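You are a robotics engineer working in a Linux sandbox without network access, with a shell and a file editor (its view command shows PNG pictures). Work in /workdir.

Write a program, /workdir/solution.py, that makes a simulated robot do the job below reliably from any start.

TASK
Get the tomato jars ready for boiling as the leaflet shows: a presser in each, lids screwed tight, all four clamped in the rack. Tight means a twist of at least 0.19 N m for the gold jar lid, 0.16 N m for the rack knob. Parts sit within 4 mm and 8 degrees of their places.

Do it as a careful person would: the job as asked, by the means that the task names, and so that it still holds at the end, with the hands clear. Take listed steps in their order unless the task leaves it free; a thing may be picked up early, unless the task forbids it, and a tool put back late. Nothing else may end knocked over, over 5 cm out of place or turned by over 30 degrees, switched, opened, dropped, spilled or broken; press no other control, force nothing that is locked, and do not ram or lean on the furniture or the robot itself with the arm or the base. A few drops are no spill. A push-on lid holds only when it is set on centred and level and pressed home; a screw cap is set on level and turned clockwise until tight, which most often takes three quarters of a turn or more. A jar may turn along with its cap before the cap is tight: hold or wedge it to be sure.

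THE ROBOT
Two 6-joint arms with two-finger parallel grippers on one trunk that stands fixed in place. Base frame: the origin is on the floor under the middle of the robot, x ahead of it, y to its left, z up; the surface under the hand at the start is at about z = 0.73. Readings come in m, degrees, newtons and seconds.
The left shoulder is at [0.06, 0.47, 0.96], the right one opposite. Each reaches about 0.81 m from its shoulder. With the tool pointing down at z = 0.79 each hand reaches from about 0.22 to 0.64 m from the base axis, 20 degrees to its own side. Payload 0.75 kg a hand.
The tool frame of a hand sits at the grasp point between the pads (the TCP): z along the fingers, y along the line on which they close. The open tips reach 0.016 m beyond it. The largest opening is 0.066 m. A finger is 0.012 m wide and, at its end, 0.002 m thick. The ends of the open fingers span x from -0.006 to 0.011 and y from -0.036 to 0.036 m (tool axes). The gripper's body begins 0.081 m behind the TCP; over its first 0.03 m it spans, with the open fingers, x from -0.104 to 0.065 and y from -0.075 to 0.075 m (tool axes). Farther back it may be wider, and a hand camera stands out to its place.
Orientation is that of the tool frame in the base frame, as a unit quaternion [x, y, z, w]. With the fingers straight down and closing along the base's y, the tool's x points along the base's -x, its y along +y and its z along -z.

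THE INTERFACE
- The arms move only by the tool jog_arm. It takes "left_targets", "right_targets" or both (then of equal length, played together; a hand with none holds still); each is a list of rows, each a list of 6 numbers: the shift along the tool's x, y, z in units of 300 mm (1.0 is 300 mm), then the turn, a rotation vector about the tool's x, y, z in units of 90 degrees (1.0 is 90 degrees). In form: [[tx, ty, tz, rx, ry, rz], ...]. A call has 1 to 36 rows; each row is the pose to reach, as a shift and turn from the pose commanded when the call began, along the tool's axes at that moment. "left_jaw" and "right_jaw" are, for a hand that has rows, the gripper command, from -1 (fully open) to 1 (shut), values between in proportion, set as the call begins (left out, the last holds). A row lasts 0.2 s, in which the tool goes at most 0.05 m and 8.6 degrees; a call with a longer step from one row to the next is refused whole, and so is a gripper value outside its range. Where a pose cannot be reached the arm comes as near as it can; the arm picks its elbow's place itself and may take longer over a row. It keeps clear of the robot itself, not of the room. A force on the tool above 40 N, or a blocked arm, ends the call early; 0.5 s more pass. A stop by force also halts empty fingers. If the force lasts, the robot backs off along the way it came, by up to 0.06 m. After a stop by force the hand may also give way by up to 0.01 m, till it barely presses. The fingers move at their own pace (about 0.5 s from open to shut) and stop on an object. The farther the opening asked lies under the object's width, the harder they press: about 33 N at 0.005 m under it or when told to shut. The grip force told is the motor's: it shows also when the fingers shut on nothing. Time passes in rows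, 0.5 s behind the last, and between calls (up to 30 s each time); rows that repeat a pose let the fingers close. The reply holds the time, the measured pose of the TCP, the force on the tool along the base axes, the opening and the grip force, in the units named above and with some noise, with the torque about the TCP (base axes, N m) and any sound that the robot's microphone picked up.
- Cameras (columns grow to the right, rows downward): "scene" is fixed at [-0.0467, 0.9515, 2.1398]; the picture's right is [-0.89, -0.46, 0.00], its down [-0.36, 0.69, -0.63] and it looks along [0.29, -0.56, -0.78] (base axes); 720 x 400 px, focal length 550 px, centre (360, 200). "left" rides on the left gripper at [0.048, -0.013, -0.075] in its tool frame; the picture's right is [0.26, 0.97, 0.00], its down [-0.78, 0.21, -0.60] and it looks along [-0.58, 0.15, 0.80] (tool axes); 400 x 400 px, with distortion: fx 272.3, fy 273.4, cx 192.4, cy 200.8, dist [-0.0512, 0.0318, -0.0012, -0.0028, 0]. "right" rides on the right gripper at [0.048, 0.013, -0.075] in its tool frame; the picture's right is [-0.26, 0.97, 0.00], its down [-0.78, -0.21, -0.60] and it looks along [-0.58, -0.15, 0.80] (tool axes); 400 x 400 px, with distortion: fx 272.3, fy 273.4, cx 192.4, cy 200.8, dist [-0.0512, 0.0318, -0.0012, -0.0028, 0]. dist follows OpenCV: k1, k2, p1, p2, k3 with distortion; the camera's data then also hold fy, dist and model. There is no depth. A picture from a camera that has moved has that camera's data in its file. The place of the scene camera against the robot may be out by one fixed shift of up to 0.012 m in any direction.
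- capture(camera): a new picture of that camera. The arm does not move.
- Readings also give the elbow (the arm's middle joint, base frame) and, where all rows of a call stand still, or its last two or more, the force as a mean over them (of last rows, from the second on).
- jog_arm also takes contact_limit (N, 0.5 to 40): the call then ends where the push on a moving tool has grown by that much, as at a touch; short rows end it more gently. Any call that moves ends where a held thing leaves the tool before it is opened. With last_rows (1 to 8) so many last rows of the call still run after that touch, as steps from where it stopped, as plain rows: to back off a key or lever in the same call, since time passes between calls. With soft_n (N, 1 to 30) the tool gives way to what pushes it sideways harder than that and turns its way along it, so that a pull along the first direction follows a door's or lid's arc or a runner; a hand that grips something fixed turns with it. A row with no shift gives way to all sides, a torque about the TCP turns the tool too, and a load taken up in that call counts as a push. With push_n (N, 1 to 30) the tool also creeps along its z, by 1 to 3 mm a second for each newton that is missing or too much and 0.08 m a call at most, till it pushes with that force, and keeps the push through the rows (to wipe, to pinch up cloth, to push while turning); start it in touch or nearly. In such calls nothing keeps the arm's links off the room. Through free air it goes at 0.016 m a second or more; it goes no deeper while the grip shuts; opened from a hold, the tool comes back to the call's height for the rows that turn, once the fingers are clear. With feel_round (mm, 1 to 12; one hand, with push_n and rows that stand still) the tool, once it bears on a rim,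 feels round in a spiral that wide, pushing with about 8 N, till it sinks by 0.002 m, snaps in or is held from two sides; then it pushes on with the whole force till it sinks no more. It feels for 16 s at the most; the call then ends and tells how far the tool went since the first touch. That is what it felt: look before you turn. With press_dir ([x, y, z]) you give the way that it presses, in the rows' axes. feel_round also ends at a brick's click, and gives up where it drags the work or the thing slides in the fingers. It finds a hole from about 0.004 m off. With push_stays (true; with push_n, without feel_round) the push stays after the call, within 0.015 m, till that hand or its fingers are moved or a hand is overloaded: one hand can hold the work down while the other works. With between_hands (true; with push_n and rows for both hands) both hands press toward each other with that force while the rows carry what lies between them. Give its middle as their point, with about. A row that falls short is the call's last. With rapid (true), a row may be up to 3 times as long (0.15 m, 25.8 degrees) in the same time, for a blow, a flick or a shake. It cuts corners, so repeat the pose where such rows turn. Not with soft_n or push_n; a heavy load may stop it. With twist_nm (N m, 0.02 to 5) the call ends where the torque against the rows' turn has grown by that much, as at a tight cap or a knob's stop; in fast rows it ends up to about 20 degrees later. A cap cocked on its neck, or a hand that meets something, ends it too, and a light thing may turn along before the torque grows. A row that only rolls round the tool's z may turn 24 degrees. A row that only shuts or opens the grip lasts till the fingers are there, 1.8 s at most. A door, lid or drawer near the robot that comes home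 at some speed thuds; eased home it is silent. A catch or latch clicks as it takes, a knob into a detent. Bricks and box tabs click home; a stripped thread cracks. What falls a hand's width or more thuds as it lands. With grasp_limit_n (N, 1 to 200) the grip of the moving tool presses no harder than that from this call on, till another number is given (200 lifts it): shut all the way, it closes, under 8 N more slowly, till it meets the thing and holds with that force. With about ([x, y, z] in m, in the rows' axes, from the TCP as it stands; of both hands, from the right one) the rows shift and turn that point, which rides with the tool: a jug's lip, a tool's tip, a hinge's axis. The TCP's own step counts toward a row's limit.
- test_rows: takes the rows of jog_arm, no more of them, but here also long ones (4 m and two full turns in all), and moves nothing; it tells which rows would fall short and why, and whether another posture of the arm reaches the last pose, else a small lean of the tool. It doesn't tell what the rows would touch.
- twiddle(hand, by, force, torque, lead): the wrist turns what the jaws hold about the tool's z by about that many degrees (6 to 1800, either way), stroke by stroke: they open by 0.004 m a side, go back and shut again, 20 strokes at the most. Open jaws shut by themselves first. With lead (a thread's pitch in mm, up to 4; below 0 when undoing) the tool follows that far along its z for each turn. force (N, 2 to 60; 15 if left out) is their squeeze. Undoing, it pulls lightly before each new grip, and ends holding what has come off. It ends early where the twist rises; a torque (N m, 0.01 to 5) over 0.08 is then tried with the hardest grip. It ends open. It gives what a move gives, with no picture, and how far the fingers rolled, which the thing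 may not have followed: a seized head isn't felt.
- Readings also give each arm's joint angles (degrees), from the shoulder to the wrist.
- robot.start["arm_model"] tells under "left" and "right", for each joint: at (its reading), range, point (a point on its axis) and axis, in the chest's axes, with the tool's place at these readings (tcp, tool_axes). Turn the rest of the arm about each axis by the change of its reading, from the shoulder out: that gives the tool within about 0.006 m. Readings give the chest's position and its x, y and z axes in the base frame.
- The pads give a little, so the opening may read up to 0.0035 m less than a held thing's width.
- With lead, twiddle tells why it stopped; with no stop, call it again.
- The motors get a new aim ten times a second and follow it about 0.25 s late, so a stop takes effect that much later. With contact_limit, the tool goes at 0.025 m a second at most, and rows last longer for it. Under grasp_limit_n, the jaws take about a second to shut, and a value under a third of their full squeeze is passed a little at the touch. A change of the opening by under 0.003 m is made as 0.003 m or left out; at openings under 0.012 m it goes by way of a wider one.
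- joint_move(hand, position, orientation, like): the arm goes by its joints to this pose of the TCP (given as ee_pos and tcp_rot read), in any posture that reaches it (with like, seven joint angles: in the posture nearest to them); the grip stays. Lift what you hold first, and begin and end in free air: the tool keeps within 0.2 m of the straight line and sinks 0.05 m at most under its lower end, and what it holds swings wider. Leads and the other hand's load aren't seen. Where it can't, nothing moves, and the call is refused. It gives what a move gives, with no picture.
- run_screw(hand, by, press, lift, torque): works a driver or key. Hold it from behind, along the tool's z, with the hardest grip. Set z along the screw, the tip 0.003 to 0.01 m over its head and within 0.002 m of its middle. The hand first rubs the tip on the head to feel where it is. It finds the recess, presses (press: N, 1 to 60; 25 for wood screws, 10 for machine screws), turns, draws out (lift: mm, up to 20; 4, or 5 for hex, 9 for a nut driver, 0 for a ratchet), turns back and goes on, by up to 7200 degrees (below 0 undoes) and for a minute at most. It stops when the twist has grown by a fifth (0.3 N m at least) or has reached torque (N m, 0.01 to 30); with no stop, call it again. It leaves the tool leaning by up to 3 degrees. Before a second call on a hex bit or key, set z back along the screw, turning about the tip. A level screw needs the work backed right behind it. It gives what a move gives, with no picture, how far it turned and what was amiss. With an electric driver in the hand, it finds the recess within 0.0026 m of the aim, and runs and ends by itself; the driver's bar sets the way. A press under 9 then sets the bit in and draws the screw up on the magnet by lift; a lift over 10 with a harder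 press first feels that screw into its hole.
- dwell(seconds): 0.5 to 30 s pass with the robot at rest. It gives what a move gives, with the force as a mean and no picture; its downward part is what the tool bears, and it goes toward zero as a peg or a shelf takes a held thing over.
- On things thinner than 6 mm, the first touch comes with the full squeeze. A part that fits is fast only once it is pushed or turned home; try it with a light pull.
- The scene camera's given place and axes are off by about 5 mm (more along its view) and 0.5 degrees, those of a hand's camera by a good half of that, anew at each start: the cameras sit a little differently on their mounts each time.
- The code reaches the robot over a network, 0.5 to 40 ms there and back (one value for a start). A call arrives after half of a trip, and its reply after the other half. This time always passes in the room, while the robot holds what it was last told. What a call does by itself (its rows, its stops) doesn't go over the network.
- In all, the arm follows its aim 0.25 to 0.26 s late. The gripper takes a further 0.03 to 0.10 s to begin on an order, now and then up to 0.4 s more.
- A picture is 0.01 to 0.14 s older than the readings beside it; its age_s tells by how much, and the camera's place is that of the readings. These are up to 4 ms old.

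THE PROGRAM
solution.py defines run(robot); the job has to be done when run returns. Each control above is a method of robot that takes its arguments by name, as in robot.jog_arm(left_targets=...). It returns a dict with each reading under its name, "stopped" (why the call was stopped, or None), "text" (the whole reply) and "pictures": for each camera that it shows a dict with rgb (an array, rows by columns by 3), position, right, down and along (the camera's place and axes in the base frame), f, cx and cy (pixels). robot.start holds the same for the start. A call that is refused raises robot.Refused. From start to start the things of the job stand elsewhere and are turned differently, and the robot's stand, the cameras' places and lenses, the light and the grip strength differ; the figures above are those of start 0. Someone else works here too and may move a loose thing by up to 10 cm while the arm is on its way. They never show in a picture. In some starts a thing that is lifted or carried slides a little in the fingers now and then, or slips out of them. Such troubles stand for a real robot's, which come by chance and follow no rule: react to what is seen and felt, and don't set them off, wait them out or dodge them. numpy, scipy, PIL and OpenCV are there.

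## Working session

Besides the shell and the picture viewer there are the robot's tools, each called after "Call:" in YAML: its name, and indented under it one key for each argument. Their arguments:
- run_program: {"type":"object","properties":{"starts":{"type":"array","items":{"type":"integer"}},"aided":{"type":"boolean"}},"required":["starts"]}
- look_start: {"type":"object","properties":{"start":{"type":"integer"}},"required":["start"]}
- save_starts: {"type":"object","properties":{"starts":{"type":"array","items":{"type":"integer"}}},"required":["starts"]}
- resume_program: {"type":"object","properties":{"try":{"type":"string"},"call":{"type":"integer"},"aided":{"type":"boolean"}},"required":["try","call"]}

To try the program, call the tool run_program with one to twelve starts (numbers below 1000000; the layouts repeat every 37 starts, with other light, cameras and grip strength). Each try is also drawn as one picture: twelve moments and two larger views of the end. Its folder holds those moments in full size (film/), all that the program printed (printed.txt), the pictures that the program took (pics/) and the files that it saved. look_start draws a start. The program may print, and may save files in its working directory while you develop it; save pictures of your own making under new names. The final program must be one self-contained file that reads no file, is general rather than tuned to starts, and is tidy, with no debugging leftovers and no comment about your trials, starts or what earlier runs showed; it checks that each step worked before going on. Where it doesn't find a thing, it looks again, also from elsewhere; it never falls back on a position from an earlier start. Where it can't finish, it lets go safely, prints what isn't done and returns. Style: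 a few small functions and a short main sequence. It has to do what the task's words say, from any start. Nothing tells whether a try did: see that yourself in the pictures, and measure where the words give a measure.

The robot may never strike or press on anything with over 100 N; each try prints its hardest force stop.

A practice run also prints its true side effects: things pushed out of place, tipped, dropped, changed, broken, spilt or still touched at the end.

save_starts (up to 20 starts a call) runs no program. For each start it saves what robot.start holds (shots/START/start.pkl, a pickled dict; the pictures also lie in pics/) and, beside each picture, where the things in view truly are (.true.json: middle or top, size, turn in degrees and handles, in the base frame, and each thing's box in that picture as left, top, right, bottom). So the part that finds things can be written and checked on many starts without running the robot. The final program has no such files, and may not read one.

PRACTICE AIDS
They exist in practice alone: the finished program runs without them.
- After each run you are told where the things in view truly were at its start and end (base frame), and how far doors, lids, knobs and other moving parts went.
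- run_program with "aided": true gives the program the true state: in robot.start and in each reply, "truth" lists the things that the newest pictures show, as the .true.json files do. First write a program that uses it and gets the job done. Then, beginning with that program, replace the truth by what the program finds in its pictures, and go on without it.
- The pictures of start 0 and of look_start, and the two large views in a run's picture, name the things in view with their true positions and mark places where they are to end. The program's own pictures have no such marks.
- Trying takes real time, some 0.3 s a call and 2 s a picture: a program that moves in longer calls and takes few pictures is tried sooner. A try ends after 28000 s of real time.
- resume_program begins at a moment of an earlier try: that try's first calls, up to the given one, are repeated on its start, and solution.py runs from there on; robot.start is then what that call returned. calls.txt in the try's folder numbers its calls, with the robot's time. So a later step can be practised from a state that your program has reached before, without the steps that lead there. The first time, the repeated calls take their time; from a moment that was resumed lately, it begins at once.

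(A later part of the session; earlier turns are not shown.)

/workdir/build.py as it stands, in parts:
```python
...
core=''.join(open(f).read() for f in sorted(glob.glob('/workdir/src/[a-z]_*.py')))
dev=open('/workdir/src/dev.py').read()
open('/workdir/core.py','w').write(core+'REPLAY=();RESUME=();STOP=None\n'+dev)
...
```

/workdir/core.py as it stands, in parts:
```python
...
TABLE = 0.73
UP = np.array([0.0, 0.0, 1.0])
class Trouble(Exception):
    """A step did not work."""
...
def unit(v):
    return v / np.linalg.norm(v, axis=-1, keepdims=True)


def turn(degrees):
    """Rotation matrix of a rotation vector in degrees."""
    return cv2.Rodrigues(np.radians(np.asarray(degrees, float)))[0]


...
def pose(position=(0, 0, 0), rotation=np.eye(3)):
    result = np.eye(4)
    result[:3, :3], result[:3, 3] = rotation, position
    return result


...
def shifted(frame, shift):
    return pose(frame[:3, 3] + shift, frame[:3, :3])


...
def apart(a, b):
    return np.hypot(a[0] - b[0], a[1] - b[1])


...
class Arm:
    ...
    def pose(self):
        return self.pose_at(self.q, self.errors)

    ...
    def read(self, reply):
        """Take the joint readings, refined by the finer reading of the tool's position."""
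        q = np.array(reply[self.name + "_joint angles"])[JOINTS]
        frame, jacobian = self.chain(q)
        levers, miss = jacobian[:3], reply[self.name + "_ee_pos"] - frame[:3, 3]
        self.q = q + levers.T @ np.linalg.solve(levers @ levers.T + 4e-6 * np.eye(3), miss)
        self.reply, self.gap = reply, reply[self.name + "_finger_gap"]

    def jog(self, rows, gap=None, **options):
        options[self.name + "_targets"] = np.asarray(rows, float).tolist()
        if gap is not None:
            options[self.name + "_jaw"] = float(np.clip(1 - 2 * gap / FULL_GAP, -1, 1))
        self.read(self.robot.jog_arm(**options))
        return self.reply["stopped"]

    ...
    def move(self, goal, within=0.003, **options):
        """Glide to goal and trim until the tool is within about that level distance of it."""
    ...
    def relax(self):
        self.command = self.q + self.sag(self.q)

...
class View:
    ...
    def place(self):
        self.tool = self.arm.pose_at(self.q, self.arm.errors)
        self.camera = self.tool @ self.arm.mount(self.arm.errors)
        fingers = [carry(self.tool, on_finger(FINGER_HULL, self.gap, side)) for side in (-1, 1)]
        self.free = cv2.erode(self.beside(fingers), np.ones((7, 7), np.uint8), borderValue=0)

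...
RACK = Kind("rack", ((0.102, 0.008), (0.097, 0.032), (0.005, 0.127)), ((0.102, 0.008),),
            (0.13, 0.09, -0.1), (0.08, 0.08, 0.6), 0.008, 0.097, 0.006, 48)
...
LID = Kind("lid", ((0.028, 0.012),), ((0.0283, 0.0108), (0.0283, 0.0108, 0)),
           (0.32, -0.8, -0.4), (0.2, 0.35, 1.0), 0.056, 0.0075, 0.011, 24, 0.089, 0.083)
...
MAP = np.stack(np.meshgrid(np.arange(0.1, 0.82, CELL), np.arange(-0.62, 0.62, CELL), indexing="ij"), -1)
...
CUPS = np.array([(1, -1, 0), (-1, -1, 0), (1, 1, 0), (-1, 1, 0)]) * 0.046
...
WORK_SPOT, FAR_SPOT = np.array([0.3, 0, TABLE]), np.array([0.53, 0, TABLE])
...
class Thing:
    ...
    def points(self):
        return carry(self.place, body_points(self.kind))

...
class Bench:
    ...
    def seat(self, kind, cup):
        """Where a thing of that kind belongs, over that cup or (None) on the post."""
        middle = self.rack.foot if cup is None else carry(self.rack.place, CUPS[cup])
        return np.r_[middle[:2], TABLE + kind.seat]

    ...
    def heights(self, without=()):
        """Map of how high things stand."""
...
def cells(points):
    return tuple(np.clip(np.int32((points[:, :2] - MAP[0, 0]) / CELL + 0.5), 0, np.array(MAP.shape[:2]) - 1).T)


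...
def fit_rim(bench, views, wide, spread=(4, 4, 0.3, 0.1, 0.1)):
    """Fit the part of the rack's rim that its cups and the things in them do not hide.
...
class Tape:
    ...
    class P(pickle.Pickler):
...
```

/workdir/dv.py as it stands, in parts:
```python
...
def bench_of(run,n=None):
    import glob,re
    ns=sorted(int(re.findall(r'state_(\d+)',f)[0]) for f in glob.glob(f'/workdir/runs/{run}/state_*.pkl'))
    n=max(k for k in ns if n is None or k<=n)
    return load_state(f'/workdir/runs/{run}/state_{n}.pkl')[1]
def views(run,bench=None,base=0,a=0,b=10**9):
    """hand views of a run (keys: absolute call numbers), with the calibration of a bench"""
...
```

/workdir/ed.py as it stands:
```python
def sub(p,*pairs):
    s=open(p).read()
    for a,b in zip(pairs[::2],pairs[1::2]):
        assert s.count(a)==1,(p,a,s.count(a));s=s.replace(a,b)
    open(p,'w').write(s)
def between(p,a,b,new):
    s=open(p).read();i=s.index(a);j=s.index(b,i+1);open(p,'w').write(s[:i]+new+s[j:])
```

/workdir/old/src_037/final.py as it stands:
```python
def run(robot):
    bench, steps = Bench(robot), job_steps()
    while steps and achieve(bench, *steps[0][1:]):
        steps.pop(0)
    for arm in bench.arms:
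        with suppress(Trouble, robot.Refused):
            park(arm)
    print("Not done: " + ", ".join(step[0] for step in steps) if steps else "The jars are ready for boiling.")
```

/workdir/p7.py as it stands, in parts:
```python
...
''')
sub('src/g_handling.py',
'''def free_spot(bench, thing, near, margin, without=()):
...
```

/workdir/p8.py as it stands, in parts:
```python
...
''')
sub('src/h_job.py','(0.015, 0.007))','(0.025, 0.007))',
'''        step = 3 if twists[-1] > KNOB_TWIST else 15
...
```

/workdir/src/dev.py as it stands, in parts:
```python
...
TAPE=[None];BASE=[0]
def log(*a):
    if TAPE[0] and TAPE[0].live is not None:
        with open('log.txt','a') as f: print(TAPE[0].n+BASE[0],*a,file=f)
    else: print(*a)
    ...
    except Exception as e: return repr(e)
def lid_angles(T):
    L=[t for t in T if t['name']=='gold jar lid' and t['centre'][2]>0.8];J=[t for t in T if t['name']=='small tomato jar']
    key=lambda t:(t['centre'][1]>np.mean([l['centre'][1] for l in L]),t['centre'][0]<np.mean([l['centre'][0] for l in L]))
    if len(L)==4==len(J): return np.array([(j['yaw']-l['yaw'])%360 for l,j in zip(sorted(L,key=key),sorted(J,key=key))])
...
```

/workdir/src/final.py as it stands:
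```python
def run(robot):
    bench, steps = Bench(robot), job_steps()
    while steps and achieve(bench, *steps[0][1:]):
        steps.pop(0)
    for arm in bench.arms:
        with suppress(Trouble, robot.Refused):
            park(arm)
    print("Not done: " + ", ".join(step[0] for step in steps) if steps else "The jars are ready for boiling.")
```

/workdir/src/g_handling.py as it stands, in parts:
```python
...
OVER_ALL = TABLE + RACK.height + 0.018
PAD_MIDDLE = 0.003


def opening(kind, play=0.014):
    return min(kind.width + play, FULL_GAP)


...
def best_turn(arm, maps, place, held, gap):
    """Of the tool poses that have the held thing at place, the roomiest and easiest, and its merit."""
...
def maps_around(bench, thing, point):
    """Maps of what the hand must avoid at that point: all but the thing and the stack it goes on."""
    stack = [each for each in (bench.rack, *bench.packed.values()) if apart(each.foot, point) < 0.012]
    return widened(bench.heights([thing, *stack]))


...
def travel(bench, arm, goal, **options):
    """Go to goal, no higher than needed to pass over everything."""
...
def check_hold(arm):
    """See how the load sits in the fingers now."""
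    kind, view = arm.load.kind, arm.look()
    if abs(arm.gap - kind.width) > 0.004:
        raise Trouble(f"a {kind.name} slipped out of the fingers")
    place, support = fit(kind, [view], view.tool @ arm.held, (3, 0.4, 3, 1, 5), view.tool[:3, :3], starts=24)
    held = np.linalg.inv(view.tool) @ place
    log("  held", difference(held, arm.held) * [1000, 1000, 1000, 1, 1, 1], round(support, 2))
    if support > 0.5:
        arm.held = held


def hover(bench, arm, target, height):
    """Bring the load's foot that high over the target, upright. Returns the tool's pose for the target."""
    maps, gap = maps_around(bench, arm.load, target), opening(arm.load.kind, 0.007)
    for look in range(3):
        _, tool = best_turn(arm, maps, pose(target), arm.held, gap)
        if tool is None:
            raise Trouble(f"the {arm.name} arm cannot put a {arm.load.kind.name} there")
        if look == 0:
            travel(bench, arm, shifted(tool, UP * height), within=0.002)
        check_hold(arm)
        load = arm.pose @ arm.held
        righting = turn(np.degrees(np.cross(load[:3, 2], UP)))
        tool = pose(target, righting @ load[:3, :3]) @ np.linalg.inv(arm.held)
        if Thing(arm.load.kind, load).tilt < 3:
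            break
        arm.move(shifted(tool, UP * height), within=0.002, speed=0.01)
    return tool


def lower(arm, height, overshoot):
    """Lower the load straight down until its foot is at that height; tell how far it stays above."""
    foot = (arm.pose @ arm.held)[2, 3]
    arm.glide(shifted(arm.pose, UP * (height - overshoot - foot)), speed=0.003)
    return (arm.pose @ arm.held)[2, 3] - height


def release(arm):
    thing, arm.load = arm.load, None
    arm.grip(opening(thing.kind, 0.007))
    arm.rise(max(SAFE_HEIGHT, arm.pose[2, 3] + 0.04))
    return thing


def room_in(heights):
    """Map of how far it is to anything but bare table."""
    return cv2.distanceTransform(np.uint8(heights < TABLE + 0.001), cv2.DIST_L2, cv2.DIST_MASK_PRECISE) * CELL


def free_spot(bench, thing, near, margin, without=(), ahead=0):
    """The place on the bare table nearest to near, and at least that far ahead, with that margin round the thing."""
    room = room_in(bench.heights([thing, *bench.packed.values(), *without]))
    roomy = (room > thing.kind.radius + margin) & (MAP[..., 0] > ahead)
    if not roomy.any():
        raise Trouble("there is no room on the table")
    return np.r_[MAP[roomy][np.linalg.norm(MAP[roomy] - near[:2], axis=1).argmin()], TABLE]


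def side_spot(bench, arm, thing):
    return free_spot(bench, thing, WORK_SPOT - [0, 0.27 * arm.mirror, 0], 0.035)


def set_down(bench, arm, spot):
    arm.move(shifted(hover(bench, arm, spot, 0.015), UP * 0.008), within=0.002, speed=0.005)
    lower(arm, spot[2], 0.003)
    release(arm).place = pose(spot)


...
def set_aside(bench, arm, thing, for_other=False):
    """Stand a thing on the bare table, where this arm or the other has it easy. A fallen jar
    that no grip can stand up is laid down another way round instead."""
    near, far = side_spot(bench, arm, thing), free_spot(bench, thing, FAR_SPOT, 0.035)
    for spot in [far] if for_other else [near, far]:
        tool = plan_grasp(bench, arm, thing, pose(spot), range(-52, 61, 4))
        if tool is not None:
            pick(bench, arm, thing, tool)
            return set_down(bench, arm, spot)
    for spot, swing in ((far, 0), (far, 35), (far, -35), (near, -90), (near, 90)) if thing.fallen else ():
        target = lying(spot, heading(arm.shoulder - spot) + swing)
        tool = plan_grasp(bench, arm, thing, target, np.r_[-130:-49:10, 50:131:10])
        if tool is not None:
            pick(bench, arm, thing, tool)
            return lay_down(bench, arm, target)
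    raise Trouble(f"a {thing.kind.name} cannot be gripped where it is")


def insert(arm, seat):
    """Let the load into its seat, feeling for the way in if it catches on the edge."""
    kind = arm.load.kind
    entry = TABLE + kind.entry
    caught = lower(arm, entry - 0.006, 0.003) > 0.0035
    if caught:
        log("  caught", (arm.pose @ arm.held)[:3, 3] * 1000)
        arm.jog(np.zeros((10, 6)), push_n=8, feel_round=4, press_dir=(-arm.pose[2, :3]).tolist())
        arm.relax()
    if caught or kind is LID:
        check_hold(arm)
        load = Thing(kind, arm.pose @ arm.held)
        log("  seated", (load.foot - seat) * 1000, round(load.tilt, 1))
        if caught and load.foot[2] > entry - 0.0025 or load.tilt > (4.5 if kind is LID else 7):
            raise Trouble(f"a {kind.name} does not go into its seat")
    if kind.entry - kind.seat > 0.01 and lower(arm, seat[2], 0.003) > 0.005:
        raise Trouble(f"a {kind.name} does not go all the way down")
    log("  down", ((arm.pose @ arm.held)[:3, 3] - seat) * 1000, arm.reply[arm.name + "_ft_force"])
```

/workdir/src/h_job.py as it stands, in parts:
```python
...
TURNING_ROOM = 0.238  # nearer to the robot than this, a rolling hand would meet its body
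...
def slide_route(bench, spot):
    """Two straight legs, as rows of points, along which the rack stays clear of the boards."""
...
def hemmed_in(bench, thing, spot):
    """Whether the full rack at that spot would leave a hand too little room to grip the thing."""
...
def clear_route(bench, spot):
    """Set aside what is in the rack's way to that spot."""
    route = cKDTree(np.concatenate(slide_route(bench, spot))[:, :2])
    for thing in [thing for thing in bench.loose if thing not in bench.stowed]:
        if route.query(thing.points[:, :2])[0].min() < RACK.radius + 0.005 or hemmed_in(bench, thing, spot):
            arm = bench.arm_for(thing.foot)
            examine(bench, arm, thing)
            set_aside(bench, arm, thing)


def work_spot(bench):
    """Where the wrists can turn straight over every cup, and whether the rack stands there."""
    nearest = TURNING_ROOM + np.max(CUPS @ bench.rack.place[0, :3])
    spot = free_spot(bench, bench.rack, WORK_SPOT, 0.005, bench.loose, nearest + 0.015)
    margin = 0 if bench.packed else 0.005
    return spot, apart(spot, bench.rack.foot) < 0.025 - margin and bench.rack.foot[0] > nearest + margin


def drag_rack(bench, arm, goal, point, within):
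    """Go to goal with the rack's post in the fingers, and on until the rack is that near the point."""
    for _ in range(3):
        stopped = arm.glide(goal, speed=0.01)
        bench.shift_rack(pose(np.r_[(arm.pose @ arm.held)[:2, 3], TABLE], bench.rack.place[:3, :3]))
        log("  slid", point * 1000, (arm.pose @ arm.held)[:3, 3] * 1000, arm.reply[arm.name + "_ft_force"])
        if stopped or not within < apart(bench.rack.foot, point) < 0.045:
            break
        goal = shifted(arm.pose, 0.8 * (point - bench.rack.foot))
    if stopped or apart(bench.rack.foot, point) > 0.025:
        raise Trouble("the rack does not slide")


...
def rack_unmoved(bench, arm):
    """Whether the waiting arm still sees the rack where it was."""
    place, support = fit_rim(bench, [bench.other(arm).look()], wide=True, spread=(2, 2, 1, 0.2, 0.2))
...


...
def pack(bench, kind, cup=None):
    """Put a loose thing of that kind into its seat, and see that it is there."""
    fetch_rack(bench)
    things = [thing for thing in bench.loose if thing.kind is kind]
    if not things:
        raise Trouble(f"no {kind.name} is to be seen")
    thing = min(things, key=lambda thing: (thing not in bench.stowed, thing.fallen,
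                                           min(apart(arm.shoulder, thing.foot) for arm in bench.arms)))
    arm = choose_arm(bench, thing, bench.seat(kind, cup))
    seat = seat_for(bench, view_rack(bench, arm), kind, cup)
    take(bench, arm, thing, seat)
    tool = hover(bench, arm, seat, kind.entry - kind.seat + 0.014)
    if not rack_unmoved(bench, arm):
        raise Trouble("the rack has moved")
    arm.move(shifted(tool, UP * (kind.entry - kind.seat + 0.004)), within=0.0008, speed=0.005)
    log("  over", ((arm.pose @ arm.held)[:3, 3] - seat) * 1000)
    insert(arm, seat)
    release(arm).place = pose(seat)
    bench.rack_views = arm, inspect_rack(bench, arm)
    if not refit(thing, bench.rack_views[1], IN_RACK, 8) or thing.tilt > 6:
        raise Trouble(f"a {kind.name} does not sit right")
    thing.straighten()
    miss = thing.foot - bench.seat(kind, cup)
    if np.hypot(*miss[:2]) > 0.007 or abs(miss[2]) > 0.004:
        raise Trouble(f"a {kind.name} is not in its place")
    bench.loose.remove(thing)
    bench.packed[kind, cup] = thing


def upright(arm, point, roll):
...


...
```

```bash
cd /workdir && python - <<'E'
from ed import *
between('src/g_handling.py','def hover(bench','def lower(arm','''def righted(arm, target):
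    """The tool's pose, with the least turn, that has the load upright with its foot at the target."""
    axes = (arm.pose @ arm.held)[:3, :3]
    return pose(target, turn(np.degrees(np.cross(axes[:, 2], UP))) @ axes) @ np.linalg.inv(arm.held)


def hover(bench, arm, target, height):
    """Bring the load's foot that high over the target, upright."""
    maps, gap = maps_around(bench, arm.load, target), opening(arm.load.kind, 0.007)
    for look in range(3):
        _, tool = best_turn(arm, maps, pose(target), arm.held, gap)
        if tool is None:
            raise Trouble(f"the {arm.name} arm cannot put a {arm.load.kind.name} there")
        if look == 0:
            travel(bench, arm, shifted(tool, UP * height), within=0.002)
        if check_hold(arm).tilt < 3:
            break
        arm.move(righted(arm, target + UP * height), within=0.002, speed=0.01)


''')
sub('src/g_handling.py','''    """See how the load sits in the fingers now."""''','''    """See how the load sits in the fingers now, and return it as it stands."""''',
'''        arm.held = held


def righted''','''        arm.held = held
    return Thing(kind, arm.pose @ arm.held)


def righted''',
'''    arm.move(shifted(hover(bench, arm, spot, 0.015), UP * 0.008), within=0.002, speed=0.005)
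''','''    hover(bench, arm, spot, 0.015)
    arm.move(righted(arm, spot + UP * 0.008), within=0.002, speed=0.005)
''','PAD_MIDDLE = 0.003\n','PAD_MIDDLE = 0.003\nCREEP = 0.0006  # a hand that goes down drifts about this far away from its shoulder\n')
s=open('src/g_handling.py').read();s=s[:s.index('def insert(arm, seat):')]+'''def aim(arm, seat):
    """Centre the load just over the way into its seat."""
    kind, outward = arm.load.kind, unit((seat - arm.shoulder) * [1, 1, 0])
    arm.move(righted(arm, seat + UP * (kind.entry - kind.seat + 0.004) - CREEP * outward), within=0.0008, speed=0.005)
    log("  over", ((arm.pose @ arm.held)[:3, 3] - seat) * 1000)


def insert(arm, seat):
    """Let the load into its seat, feeling for the way in if it catches on the edge."""
    kind = arm.load.kind
    entry = TABLE + kind.entry
    aim(arm, seat)
    if lower(arm, entry - 0.006, 0.003) > 0.0035:
        log("  caught", (arm.pose @ arm.held)[:3, 3] * 1000)
        arm.jog(np.zeros((10, 6)), push_n=8, feel_round=4, press_dir=(-arm.pose[2, :3]).tolist())
        arm.relax()
        load = check_hold(arm)
        if load.foot[2] > entry - 0.0025 or load.tilt > 7:
            raise Trouble(f"a {kind.name} does not go into its seat")
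    if kind.entry - kind.seat > 0.01 and lower(arm, seat[2], 0.003) > 0.005:
        raise Trouble(f"a {kind.name} does not go all the way down")
    log("  down", ((arm.pose @ arm.held)[:3, 3] - seat) * 1000, arm.reply[arm.name + "_ft_force"])


def set_lid(arm, seat):
    """Set the lid on its jar, anew if it lands askew. Once it has touched, it is not carried away
    again, for it may have caught its thread and would take the jar along."""
    aim(arm, seat)
    with suppress(Trouble):
        for _ in range(4):
            lower(arm, seat[2], 0.003)
            lid = check_hold(arm)
            log("  seated", (lid.foot - seat) * 1000, round(lid.tilt, 1), dev_lid(arm))
            if lid.foot[2] < seat[2] + 0.003 and lid.tilt < 3:
                break
            aim(arm, seat - (lid.foot - seat) * [0.3, 0.3, 0])
'''
open('src/g_handling.py','w').write(s)
between('src/h_job.py','    tool = hover(bench, arm, seat','    release(arm).place = pose(seat)','''    hover(bench, arm, seat, kind.entry - kind.seat + 0.014)
    if not rack_unmoved(bench, arm):
        raise Trouble("the rack has moved")
    if kind is LID:
        set_lid(arm, seat)
    else:
        insert(arm, seat)
''')
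between('src/h_job.py','def work_spot(bench):','def drag_rack','''def work_spot(bench):
    """A place clear of the boards where the wrists can turn straight over every cup, and whether
    the rack stands there. A rack with jars in it is judged less strictly."""
    nearest = TURNING_ROOM + np.max(CUPS @ bench.rack.place[0, :3])
    clearance, foot = room_in(bench.ground) - RACK.radius, bench.rack.foot
    cost = np.linalg.norm(MAP - WORK_SPOT[:2], axis=2) + 4 * np.maximum(0.016 - clearance, 0)
    cost[(clearance < 0.005) | (MAP[..., 0] < nearest + 0.015)] = np.inf
    spot = np.r_[MAP[np.unravel_index(cost.argmin(), cost.shape)], TABLE]
    leeway = min(0.025 - apart(spot, foot), foot[0] - nearest, clearance[cells(foot[None])][0] + 0.001)
    return spot, leeway > (0 if bench.packed else 0.005)


''')
sub('src/g_handling.py','''def free_spot(bench, thing, near, margin, without=(), ahead=0):
    """The place on the bare table nearest to near, and at least that far ahead, with that margin round the thing."""
    room = room_in(bench.heights([thing, *bench.packed.values(), *without]))
    roomy = (room > thing.kind.radius + margin) & (MAP[..., 0] > ahead)
''','''def free_spot(bench, thing, near):
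    """The place on the bare table nearest to near that has room for the thing and the fingers."""
    roomy = room_in(bench.heights([thing])) > thing.kind.radius + 0.035
''','0], 0.035)','0])','FAR_SPOT, 0.035)','FAR_SPOT)')
sub('src/dev.py','def lid_angles(T):','''def dev_lid(arm):
    T=TAPE[0].truth;p=arm.pose[:3,3]
    try:
        f=lambda n:min((t for t in T if t['name']==n),key=lambda t:apart(t['centre'],p))
        l,j=f('gold jar lid'),f('small tomato jar')
        return 'true %s tilt %s jar z %s tilt %s'%(np.subtract(l['centre'],j['centre'])*1e3-[0,0,41],l.get('tilt'),j['centre'][2],j.get('tilt'))
    except Exception as e: return repr(e)
def lid_angles(T):''')
E
grep -n "free_spot" src/*.py; python build.py && cat > t91.py <<'E'
from dv import *
import glob,time
done=set()
for f in sorted(glob.glob('runs/04[2-9]*/log.txt')+glob.glob('runs/051*/log.txt'),key=lambda f:int(f.split('start')[1].split('/')[0])%37):
    run=f.split('/')[1];lay=int(run.split('start')[1])%37
    ns=sorted(int(g.split('_')[-1][:-4]) for g in glob.glob(f'runs/{run}/state_*.pkl'))
    if len(ns)<2 or ns[1]>140 or lay in done: continue
    done.add(lay)
    b=bench_of(run,ns[1]);t0=time.time()
    spot,_=work_spot(b);r=np.concatenate(slide_route(b,spot));route=cKDTree(r[:,:2]);room=room_in(b.ground)-RACK.radius
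    D=[(t.kind.name,np.int32(t.foot*1e3).tolist(),round(1e3*(route.query(t.points[:,:2])[0].min()-RACK.radius)),bool(hemmed_in(b,t,spot))) for t in b.loose]
    print(lay,run,np.int32(spot[:2]*1e3),'clear',round(room[cells(spot[None])][0]*1e3),'route',round(room[cells(r)].min()*1e3),[d for d in D if d[2]<16 or d[3]])
E
python t91.py; cat build.py
```

```text
src/g_handling.py:153:def free_spot(bench, thing, near):
src/g_handling.py:162:    return free_spot(bench, thing, WORK_SPOT - [0, 0.27 * arm.mirror, 0])
src/g_handling.py:184:    near, far = side_spot(bench, arm, thing), free_spot(bench, thing, FAR_SPOT)
0 045_start37 [302  -1] clear 16 route 16 []
1 048_start38 [302   0] clear 16 route 16 []
2 045_start39 [302   0] clear 16 route 16 []
3 049_start77 [302   0] clear 16 route 16 []
4 049_start78 [302  -1] clear 16 route 16 [('presser', [365, 112, 736], 9, False)]
5 044_start42 [302   0] clear 16 route 16 []
6 045_start43 [302 -45] clear 16 route 16 [('presser', [368, 71, 738], 13, False)]
7 048_start44 [302 -59] clear 16 route 16 []
8 048_start82 [306   0] clear 16 route 16 []
9 049_start83 [304  66] clear 17 route 17 [('lid', [207, -52, 731], 23, True)]
10 046_start47 [302   0] clear 16 route 16 []
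12 048_start49 [302   0] clear 16 route 16 []
13 049_start87 [314   0] clear 17 route 17 []
14 044_start51 [306   0] clear 16 route 16 []
15 049_start89 [302   0] clear 16 route 16 []
16 044_start53 [304   0] clear 18 route 18 []
17 046_start54 [304   0] clear 18 route 18 []
18 048_start55 [302 -53] clear 16 route 16 []
19 049_start93 [302   0] clear 16 route 16 []
20 042_start20 [302 -43] clear 15 route 15 []
21 042_start21 [302   0] clear 16 route 16 []
22 042_start22 [302   0] clear 16 route 16 []
23 049_start97 [310   0] clear 16 route 16 []
24 042_start24 [302   0] clear 16 route 16 []
25 049_start99 [304   0] clear 16 route 16 []
26 042_start26 [304  -1] clear 16 route 16 []
import sys,glob,re
# build.py [go [resume=RUN:N] [stop=NAME] [exp=FILE]] | final
core=''.join(open(f).read() for f in sorted(glob.glob('/workdir/src/[a-z]_*.py')))
dev=open('/workdir/src/dev.py').read()
open('/workdir/core.py','w').write(core+'REPLAY=();RESUME=();STOP=None\n'+dev)
clean=''.join(l for l in core.splitlines(True) if not re.match(r'\s*(log\(|dev_angle\(|dip = |if .*: log\()',l))
clean=re.sub(r'\n{4,}','\n\n\n',clean.rstrip('\n')+'\n\n\n'+open('/workdir/src/final.py').read())
open('/workdir/final.py','w').write(clean)
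if sys.argv[1:]==['final']: open('/workdir/solution.py','w').write(clean)
elif len(sys.argv)>1:
    o=dict(a.split('=') for a in sys.argv[2:])
    res=(o['resume'].split(':')[0],int(o['resume'].split(':')[1])) if 'resume' in o else ()
    open('/workdir/solution.py','w').write(core+f'REPLAY=();RESUME={res!r};STOP={o.get("stop")!r}\n'+dev+(open(o['exp']).read() if 'exp' in o else ''))
```

```bash
cd /workdir && python - <<'E'
from ed import *
sub('src/h_job.py','< RACK.radius + 0.005 or hemmed_in','< RACK.radius + 0.012 or hemmed_in')
E
python build.py; cat > t95.py <<'E'
from dv import *
import glob,time
from multiprocessing import Pool
def one(run):
    L=[l for l in open(f'runs/{run}/log.txt') if l.split()[0].isdigit()]
    b=bench_of(run);spot,there=work_spot(b);cl=(room_in(b.ground)-RACK.radius)[cells(b.rack.foot[None])][0]
    i=max(i for i,l in enumerate(L[:[j for j,l in enumerate(L) if 'done jar 1' in l][0]]) if ' slid ' in l);l=L[i+1];n=int(l.split()[0])
    vs=list(views(run,b,0,n-3,n).values())[-2:];xy=np.array([float(x) for x in l.split('[')[1].split(']')[0].split()])/1e3
    b=bench_of(run,n+60);b.packed={};b.rack.place[:2,3]=xy
    p,s=fit_rim(b,vs,False,(3,3,2,2,2))
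    return f"{run} surveys {sum(' survey [(' in l for l in L)} there {there} clear {cl*1e3:.0f} | z {p[2,3]*1e3-730:.1f} tilt {Thing(RACK,p).tilt:.1f} s {s:.2f}"
with Pool(2) as P: print('\n'.join(P.map(one,[f.split('/')[1] for f in sorted(glob.glob('runs/04[89]_*/log.pkl')+glob.glob('runs/051_*/log.pkl'))])))
E
python t95.py
```

```text
048_start38 surveys 7 there False clear 47 | z 0.0 tilt 0.3 s 0.95
048_start39 surveys 3 there False clear 24 | z -0.3 tilt 0.2 s 0.96
048_start44 surveys 3 there False clear 26 | z -0.2 tilt 0.5 s 0.92
048_start49 surveys 3 there True clear 18 | z -0.4 tilt 0.4 s 0.93
048_start55 surveys 4 there False clear 18 | z 0.0 tilt 0.2 s 0.94
048_start82 surveys 7 there False clear 12 | z -0.8 tilt 0.1 s 0.93
049_start74 surveys 7 there True clear 10 | z -0.6 tilt 0.1 s 0.97
049_start77 surveys 1 there True clear 10 | z -0.9 tilt 0.3 s 0.96
049_start78 surveys 2 there True clear 10 | z -0.4 tilt 0.2 s 0.95
049_start79 surveys 2 there True clear 18 | z -0.4 tilt 0.4 s 0.89
049_start83 surveys 6 there True clear 8 | z -1.0 tilt 0.1 s 0.94
049_start87 surveys 3 there True clear 14 | z -0.5 tilt 0.1 s 0.93
049_start89 surveys 2 there True clear 14 | z -0.5 tilt 0.1 s 0.97
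049_start93 surveys 2 there True clear 24 | z -0.9 tilt 0.2 s 0.97
049_start95 surveys 1 there True clear 12 | z -0.6 tilt 0.2 s 0.96
049_start97 surveys 1 there True clear 4 | z -0.7 tilt 0.4 s 0.95
049_start98 surveys 2 there True clear 16 | z -0.8 tilt 0.3 s 0.98
049_start99 surveys 3 there True clear 12 | z -0.7 tilt 0.0 s 0.94
051_start117 surveys 1 there True clear 8 | z -0.8 tilt 0.2 s 0.92
051_start118 surveys 3 there True clear 5 | z -0.5 tilt 0.3 s 0.92
051_start120 surveys 8 there False clear -0 | z 2.3 tilt 2.2 s 0.96
051_start129 surveys 1 there False clear 4 | z -0.2 tilt 0.5 s 0.93
051_start131 surveys 4 there True clear 1 | z 2.2 tilt 2.2 s 0.92
051_start133 surveys 1 there True clear 16 | z -0.1 tilt 0.1 s 0.96
051_start74 surveys 3 there True clear 12 | z -0.6 tilt 0.2 s 0.96
051_start83 surveys 5 there True clear 5 | z -1.2 tilt 0.2 s 0.92
```

```bash
cd /workdir && cat > e19.py <<'E'

_steps=job_steps
def job_steps(): return [s for s in _steps() if not s[0].startswith(('presser','tight','clamp','knob'))]
_aim=aim;_done=set()
def aim(arm,seat):
    if arm.load.kind is LID and id(arm.load) not in _done:
        _done.add(id(arm.load));rng=np.random.default_rng(int(abs(seat[0])*1e7))
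        a=rng.choice([0,0,180,180,90,-90,45,-135]);r=rng.uniform(2.5,4.5)
        off=turn(UP*a)@unit((seat-arm.shoulder)*[1,1,0])*r/1e3;log('  OFFSET',a,round(r,1));seat=seat+off
    _aim(arm,seat)
E
python build.py go exp=e19.py
```

```text
(no output)
```

Call:
run_program:
  starts: [120,131,83,118,129,134]
  aided: true

```text
start 120: the program ran to its end; ended at 765 s after 399 calls; force stops 0; side effects: none; picture: runs/052_start120/film.png
truly, at the start (base frame, m): boiling rack middle [0.48, 0.105, 0.794], turned -90.0 degrees; small tomato jar middle [0.499, 0.288, 0.779], turned -167.0 degrees; jar presser middle [0.369, 0.275, 0.745], turned -83.0 degrees; small tomato jar middle [0.511, 0.427, 0.779], turned 68.0 degrees; jar presser middle [0.339, 0.334, 0.738], turned 94.0 degrees; small tomato jar middle [0.605, 0.46, 0.779], turned 154.0 degrees; jar presser middle [0.376, 0.487, 0.746], turned 87.0 degrees; small tomato jar middle [0.613, 0.363, 0.779], turned 87.0 degrees; jar presser middle [0.294, 0.415, 0.738], turned -28.0 degrees; clamp plate middle [0.592, -0.099, 0.748], turned -88.0 degrees; gold jar lid middle [0.388, -0.243, 0.744], turned -83.0 degrees; gold jar lid middle [0.208, -0.056, 0.736], turned -27.0 degrees; gold jar lid middle [0.592, -0.248, 0.744], turned 67.0 degrees; gold jar lid middle [0.483, -0.115, 0.744], turned -158.0 degrees; rack knob middle [0.469, -0.244, 0.748], turned -88.0 degrees; jar lid board middle [0.515, -0.157, 0.734], turned -88.0 degrees
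truly, at the end (base frame, m): boiling rack middle [0.3, 0.051, 0.794], turned -79.0 degrees; small tomato jar middle [0.263, -0.004, 0.778], turned 135.0 degrees; jar presser middle [0.369, 0.275, 0.745], turned -83.0 degrees; small tomato jar middle [0.353, 0.015, 0.778], turned 20.0 degrees; jar presser middle [0.339, 0.334, 0.738], turned 94.0 degrees; small tomato jar middle [0.338, 0.105, 0.778], turned 121.0 degrees; jar presser middle [0.376, 0.487, 0.746], turned 87.0 degrees; small tomato jar middle [0.246, 0.086, 0.778], turned 56.0 degrees; jar presser middle [0.294, 0.415, 0.738], turned -28.0 degrees; clamp plate middle [0.592, -0.099, 0.748], turned -88.0 degrees; gold jar lid middle [0.263, -0.004, 0.819], turned -45.0 degrees; gold jar lid middle [0.353, 0.015, 0.819], turned 76.0 degrees; gold jar lid middle [0.246, 0.086, 0.819], turned 147.0 degrees; gold jar lid middle [0.338, 0.105, 0.819], turned -133.0 degrees; rack knob middle [0.469, -0.244, 0.748], turned -88.0 degrees; tomato jar board middle [0.515, 0.365, 0.734], turned -90.0 degrees

start 131: the program ran to its end; ended at 712 s after 368 calls; force stops 0; side effects: none; picture: runs/052_start131/film.png
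truly, at the start (base frame, m): boiling rack middle [0.433, -0.091, 0.794], turned -92.0 degrees; small tomato jar middle [0.475, 0.08, 0.779], turned -90.0 degrees; jar presser middle [0.402, 0.063, 0.746], turned -90.0 degrees; small tomato jar middle [0.559, 0.164, 0.779], turned 157.0 degrees; jar presser middle [0.386, 0.203, 0.746], turned 133.0 degrees; small tomato jar middle [0.606, 0.064, 0.779], turned -44.0 degrees; jar presser middle [0.301, 0.242, 0.738], turned -157.0 degrees; small tomato jar middle [0.527, 0.264, 0.779], turned 21.0 degrees; jar presser middle [0.402, 0.267, 0.746], turned -90.0 degrees; clamp plate middle [0.594, -0.3, 0.748], turned -90.0 degrees; gold jar lid middle [0.387, -0.481, 0.742], turned 24.0 degrees; gold jar lid middle [0.36, -0.371, 0.741], turned -85.0 degrees; gold jar lid middle [0.487, -0.27, 0.744], turned -90.0 degrees; gold jar lid middle [0.491, -0.36, 0.744], turned -90.0 degrees; rack knob middle [0.465, -0.44, 0.748], turned -90.0 degrees; jar lid board middle [0.515, -0.355, 0.734], turned -90.0 degrees
truly, at the end (base frame, m): boiling rack middle [0.298, -0.049, 0.794], turned -93.0 degrees; small tomato jar middle [0.251, -0.093, 0.778], turned -79.0 degrees; jar presser middle [0.402, 0.063, 0.746], turned -90.0 degrees; small tomato jar middle [0.347, -0.006, 0.778], turned 110.0 degrees; jar presser middle [0.386, 0.203, 0.746], turned 133.0 degrees; small tomato jar middle [0.255, -0.001, 0.778], turned -99.0 degrees; jar presser middle [0.301, 0.242, 0.738], turned -157.0 degrees; small tomato jar middle [0.34, -0.097, 0.778], turned 17.0 degrees; jar presser middle [0.402, 0.267, 0.746], turned -90.0 degrees; clamp plate middle [0.594, -0.3, 0.748], turned -90.0 degrees; gold jar lid middle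 [0.251, -0.093, 0.819], turned 109.0 degrees; gold jar lid middle [0.34, -0.097, 0.819], turned -16.0 degrees; gold jar lid middle [0.255, -0.001, 0.819], turned -33.0 degrees; gold jar lid middle [0.347, -0.006, 0.819], turned -49.0 degrees; rack knob middle [0.465, -0.44, 0.748], turned -90.0 degrees; tomato jar board middle [0.515, 0.165, 0.734], turned -90.0 degrees

start 83: the program ran to its end; ended at 843 s after 435 calls; force stops 0; side effects: none; picture: runs/052_start83/film.png
truly, at the start (base frame, m): boiling rack middle [0.48, 0.105, 0.794], turned -90.0 degrees; small tomato jar middle [0.499, 0.288, 0.779], turned -167.0 degrees; jar presser middle [0.369, 0.275, 0.745], turned -83.0 degrees; small tomato jar middle [0.511, 0.427, 0.779], turned 68.0 degrees; jar presser middle [0.339, 0.335, 0.738], turned 94.0 degrees; small tomato jar middle [0.605, 0.46, 0.779], turned 154.0 degrees; jar presser middle [0.376, 0.487, 0.746], turned 87.0 degrees; small tomato jar middle [0.613, 0.363, 0.779], turned 87.0 degrees; jar presser middle [0.294, 0.415, 0.738], turned -28.0 degrees; clamp plate middle [0.592, -0.099, 0.748], turned -88.0 degrees; gold jar lid middle [0.388, -0.243, 0.744], turned -83.0 degrees; gold jar lid middle [0.208, -0.056, 0.736], turned -27.0 degrees; gold jar lid middle [0.593, -0.248, 0.744], turned 67.0 degrees; gold jar lid middle [0.483, -0.114, 0.744], turned -158.0 degrees; rack knob middle [0.469, -0.244, 0.748], turned -88.0 degrees; tomato jar board middle [0.515, 0.365, 0.734], turned -90.0 degrees
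truly, at the end (base frame, m): boiling rack middle [0.305, 0.056, 0.794], turned -84.0 degrees; small tomato jar middle [0.262, 0.004, 0.778], turned 131.0 degrees; jar presser middle [0.369, 0.275, 0.745], turned -83.0 degrees; small tomato jar middle [0.354, 0.013, 0.778], turned 20.0 degrees; jar presser middle [0.339, 0.335, 0.738], turned 94.0 degrees; small tomato jar middle [0.346, 0.107, 0.778], turned 113.0 degrees; jar presser middle [0.376, 0.487, 0.746], turned 87.0 degrees; small tomato jar middle [0.253, 0.096, 0.778], turned 28.0 degrees; jar presser middle [0.294, 0.415, 0.738], turned -28.0 degrees; clamp plate middle [0.592, -0.099, 0.748], turned -88.0 degrees; gold jar lid middle [0.262, 0.004, 0.819], turned -50.0 degrees; gold jar lid middle [0.354, 0.013, 0.819], turned 62.0 degrees; gold jar lid middle [0.253, 0.096, 0.819], turned 148.0 degrees; gold jar lid middle [0.346, 0.107, 0.819], turned -133.0 degrees; rack knob middle [0.469, -0.244, 0.748], turned -88.0 degrees; tomato jar board middle [0.515, 0.365, 0.734], turned -90.0 degrees
Trouble: the left arm was stopped: stopped in row 9 (left hand): the held thing left the tool; the commanded pose is now the measured one

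start 118: the program ran to its end; ended at 737 s after 380 calls; force stops 0; side effects: none; picture: runs/052_start118/film.png
truly, at the start (base frame, m): boiling rack middle [0.42, -0.098, 0.794], turned 180.0 degrees; small tomato jar middle [0.464, 0.08, 0.779], turned -90.0 degrees; jar presser middle [0.373, 0.067, 0.746], turned -143.0 degrees; small tomato jar middle [0.5, 0.251, 0.779], turned 179.0 degrees; jar presser middle [0.391, 0.131, 0.746], turned -90.0 degrees; small tomato jar middle [0.578, 0.07, 0.779], turned 56.0 degrees; jar presser middle [0.278, 0.279, 0.738], turned -92.0 degrees; small tomato jar middle [0.602, 0.201, 0.779], turned -17.0 degrees; jar presser middle [0.272, 0.17, 0.738], turned -64.0 degrees; clamp plate middle [0.594, -0.3, 0.748], turned -90.0 degrees; gold jar lid middle [0.405, -0.27, 0.744], turned -90.0 degrees; gold jar lid middle [0.262, -0.326, 0.736], turned -141.0 degrees; gold jar lid middle [0.487, -0.27, 0.744], turned -90.0 degrees; gold jar lid middle [0.536, -0.456, 0.744], turned 169.0 degrees; rack knob middle [0.465, -0.44, 0.748], turned -90.0 degrees; jar lid board middle [0.515, -0.355, 0.734], turned -90.0 degrees
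truly, at the end (base frame, m): boiling rack middle [0.303, -0.062, 0.794], turned 178.0 degrees; small tomato jar middle [0.256, -0.107, 0.778], turned -76.0 degrees; jar presser middle [0.373, 0.067, 0.746], turned -143.0 degrees; small tomato jar middle [0.348, -0.11, 0.778], turned -159.0 degrees; jar presser middle [0.391, 0.131, 0.746], turned -90.0 degrees; small tomato jar middle [0.258, -0.015, 0.778], turned 5.0 degrees; jar presser middle [0.278, 0.279, 0.738], turned -92.0 degrees; small tomato jar middle [0.352, -0.017, 0.778], turned -73.0 degrees; jar presser middle [0.272, 0.17, 0.738], turned -64.0 degrees; clamp plate middle [0.594, -0.298, 0.748], turned -90.0 degrees; gold jar lid middle [0.256, -0.107, 0.819], turned -66.0 degrees; gold jar lid middle [0.348, -0.11, 0.819], turned -113.0 degrees; gold jar lid middle [0.352, -0.017, 0.819], turned -57.0 degrees; gold jar lid middle [0.258, -0.015, 0.819], turned -122.0 degrees; rack knob middle [0.465, -0.438, 0.748], turned -90.0 degrees; tomato jar board middle [0.504, 0.165, 0.734], turned -90.0 degrees

start 129: the program ran to its end; ended at 1017 s after 522 calls; force stops 0; side effects: none; picture: runs/052_start129/film.png
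truly, at the start (base frame, m): boiling rack middle [0.48, -0.095, 0.794], turned -90.0 degrees; small tomato jar middle [0.47, 0.057, 0.779], turned -9.0 degrees; jar presser middle [0.382, 0.097, 0.746], turned 159.0 degrees; small tomato jar middle [0.475, 0.18, 0.779], turned -90.0 degrees; jar presser middle [0.313, 0.29, 0.738], turned 56.0 degrees; small tomato jar middle [0.565, 0.08, 0.779], turned -90.0 degrees; jar presser middle [0.407, 0.231, 0.746], turned -88.0 degrees; small tomato jar middle [0.604, 0.17, 0.779], turned -69.0 degrees; jar presser middle [0.332, 0.209, 0.738], turned -65.0 degrees; clamp plate middle [0.593, -0.29, 0.748], turned -88.0 degrees; gold jar lid middle [0.38, -0.463, 0.742], turned -136.0 degrees; gold jar lid middle [0.363, -0.363, 0.742], turned 113.0 degrees; gold jar lid middle [0.485, -0.264, 0.744], turned -88.0 degrees; gold jar lid middle [0.558, -0.419, 0.744], turned -100.0 degrees; rack knob middle [0.47, -0.435, 0.748], turned -88.0 degrees; tomato jar board middle [0.515, 0.165, 0.734], turned -90.0 degrees
truly, at the end (base frame, m): boiling rack middle [0.3, -0.053, 0.794], turned -94.0 degrees; small tomato jar middle [0.251, -0.098, 0.778], turned 16.0 degrees; jar presser middle [0.382, 0.097, 0.746], turned 159.0 degrees; small tomato jar middle [0.342, -0.103, 0.778], turned -114.0 degrees; jar presser middle [0.313, 0.29, 0.738], turned 56.0 degrees; small tomato jar middle [0.256, -0.005, 0.778], turned -139.0 degrees; jar presser middle [0.407, 0.231, 0.746], turned -88.0 degrees; small tomato jar middle [0.349, -0.011, 0.778], turned -108.0 degrees; jar presser middle [0.332, 0.209, 0.738], turned -65.0 degrees; clamp plate middle [0.593, -0.29, 0.748], turned -88.0 degrees; gold jar lid middle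 [0.342, -0.103, 0.819], turned -50.0 degrees; gold jar lid middle [0.251, -0.098, 0.819], turned 163.0 degrees; gold jar lid middle [0.349, -0.011, 0.819], turned -53.0 degrees; gold jar lid middle [0.256, -0.005, 0.819], turned -27.0 degrees; rack knob middle [0.47, -0.435, 0.748], turned -88.0 degrees; tomato jar board middle [0.515, 0.165, 0.734], turned -90.0 degrees
Trouble: a jar cannot be gripped where it is
Trouble: the left arm cannot put a jar there
Trouble: a lid is no longer where it was

start 134: the program ran to its end; ended at 838 s after 436 calls; force stops 0; side effects: none; picture: runs/052_start134/film.png
truly, at the start (base frame, m): boiling rack middle [0.542, 0.004, 0.794], turned 0.0 degrees; small tomato jar middle [0.493, 0.17, 0.779], turned 177.0 degrees; jar presser middle [0.371, 0.17, 0.745], turned 98.0 degrees; small tomato jar middle [0.538, 0.294, 0.779], turned 49.0 degrees; jar presser middle [0.341, 0.239, 0.738], turned -22.0 degrees; small tomato jar middle [0.59, 0.166, 0.779], turned 113.0 degrees; jar presser middle [0.384, 0.36, 0.746], turned 81.0 degrees; small tomato jar middle [0.636, 0.318, 0.779], turned 72.0 degrees; jar presser middle [0.305, 0.328, 0.738], turned 44.0 degrees; clamp plate middle [0.594, -0.2, 0.748], turned -90.0 degrees; gold jar lid middle [0.405, -0.17, 0.744], turned -90.0 degrees; gold jar lid middle [0.364, -0.311, 0.742], turned 122.0 degrees; gold jar lid middle [0.487, -0.17, 0.744], turned -90.0 degrees; gold jar lid middle [0.587, -0.334, 0.744], turned 145.0 degrees; rack knob middle [0.465, -0.34, 0.748], turned -90.0 degrees; tomato jar board middle [0.515, 0.264, 0.734], turned -90.0 degrees
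truly, at the end (base frame, m): boiling rack middle [0.298, -0.005, 0.794], turned 11.0 degrees; small tomato jar middle [0.261, -0.061, 0.778], turned -151.0 degrees; jar presser middle [0.371, 0.17, 0.745], turned 98.0 degrees; small tomato jar middle [0.35, -0.042, 0.778], turned 176.0 degrees; jar presser middle [0.341, 0.239, 0.738], turned -22.0 degrees; small tomato jar middle [0.244, 0.032, 0.778], turned 57.0 degrees; jar presser middle [0.384, 0.36, 0.746], turned 81.0 degrees; small tomato jar middle [0.334, 0.047, 0.778], turned 26.0 degrees; jar presser middle [0.305, 0.328, 0.738], turned 44.0 degrees; clamp plate middle [0.594, -0.2, 0.748], turned -90.0 degrees; gold jar lid middle [0.261, -0.061, 0.819], turned -70.0 degrees; gold jar lid middle [0.35, -0.042, 0.819], turned 124.0 degrees; gold jar lid middle [0.334, 0.047, 0.819], turned -57.0 degrees; gold jar lid middle [0.244, 0.032, 0.819], turned -132.0 degrees; rack knob middle [0.465, -0.34, 0.748], turned -90.0 degrees; tomato jar board middle [0.515, 0.264, 0.734], turned -90.0 degrees
Trouble: the rack is not where it was slid to
```

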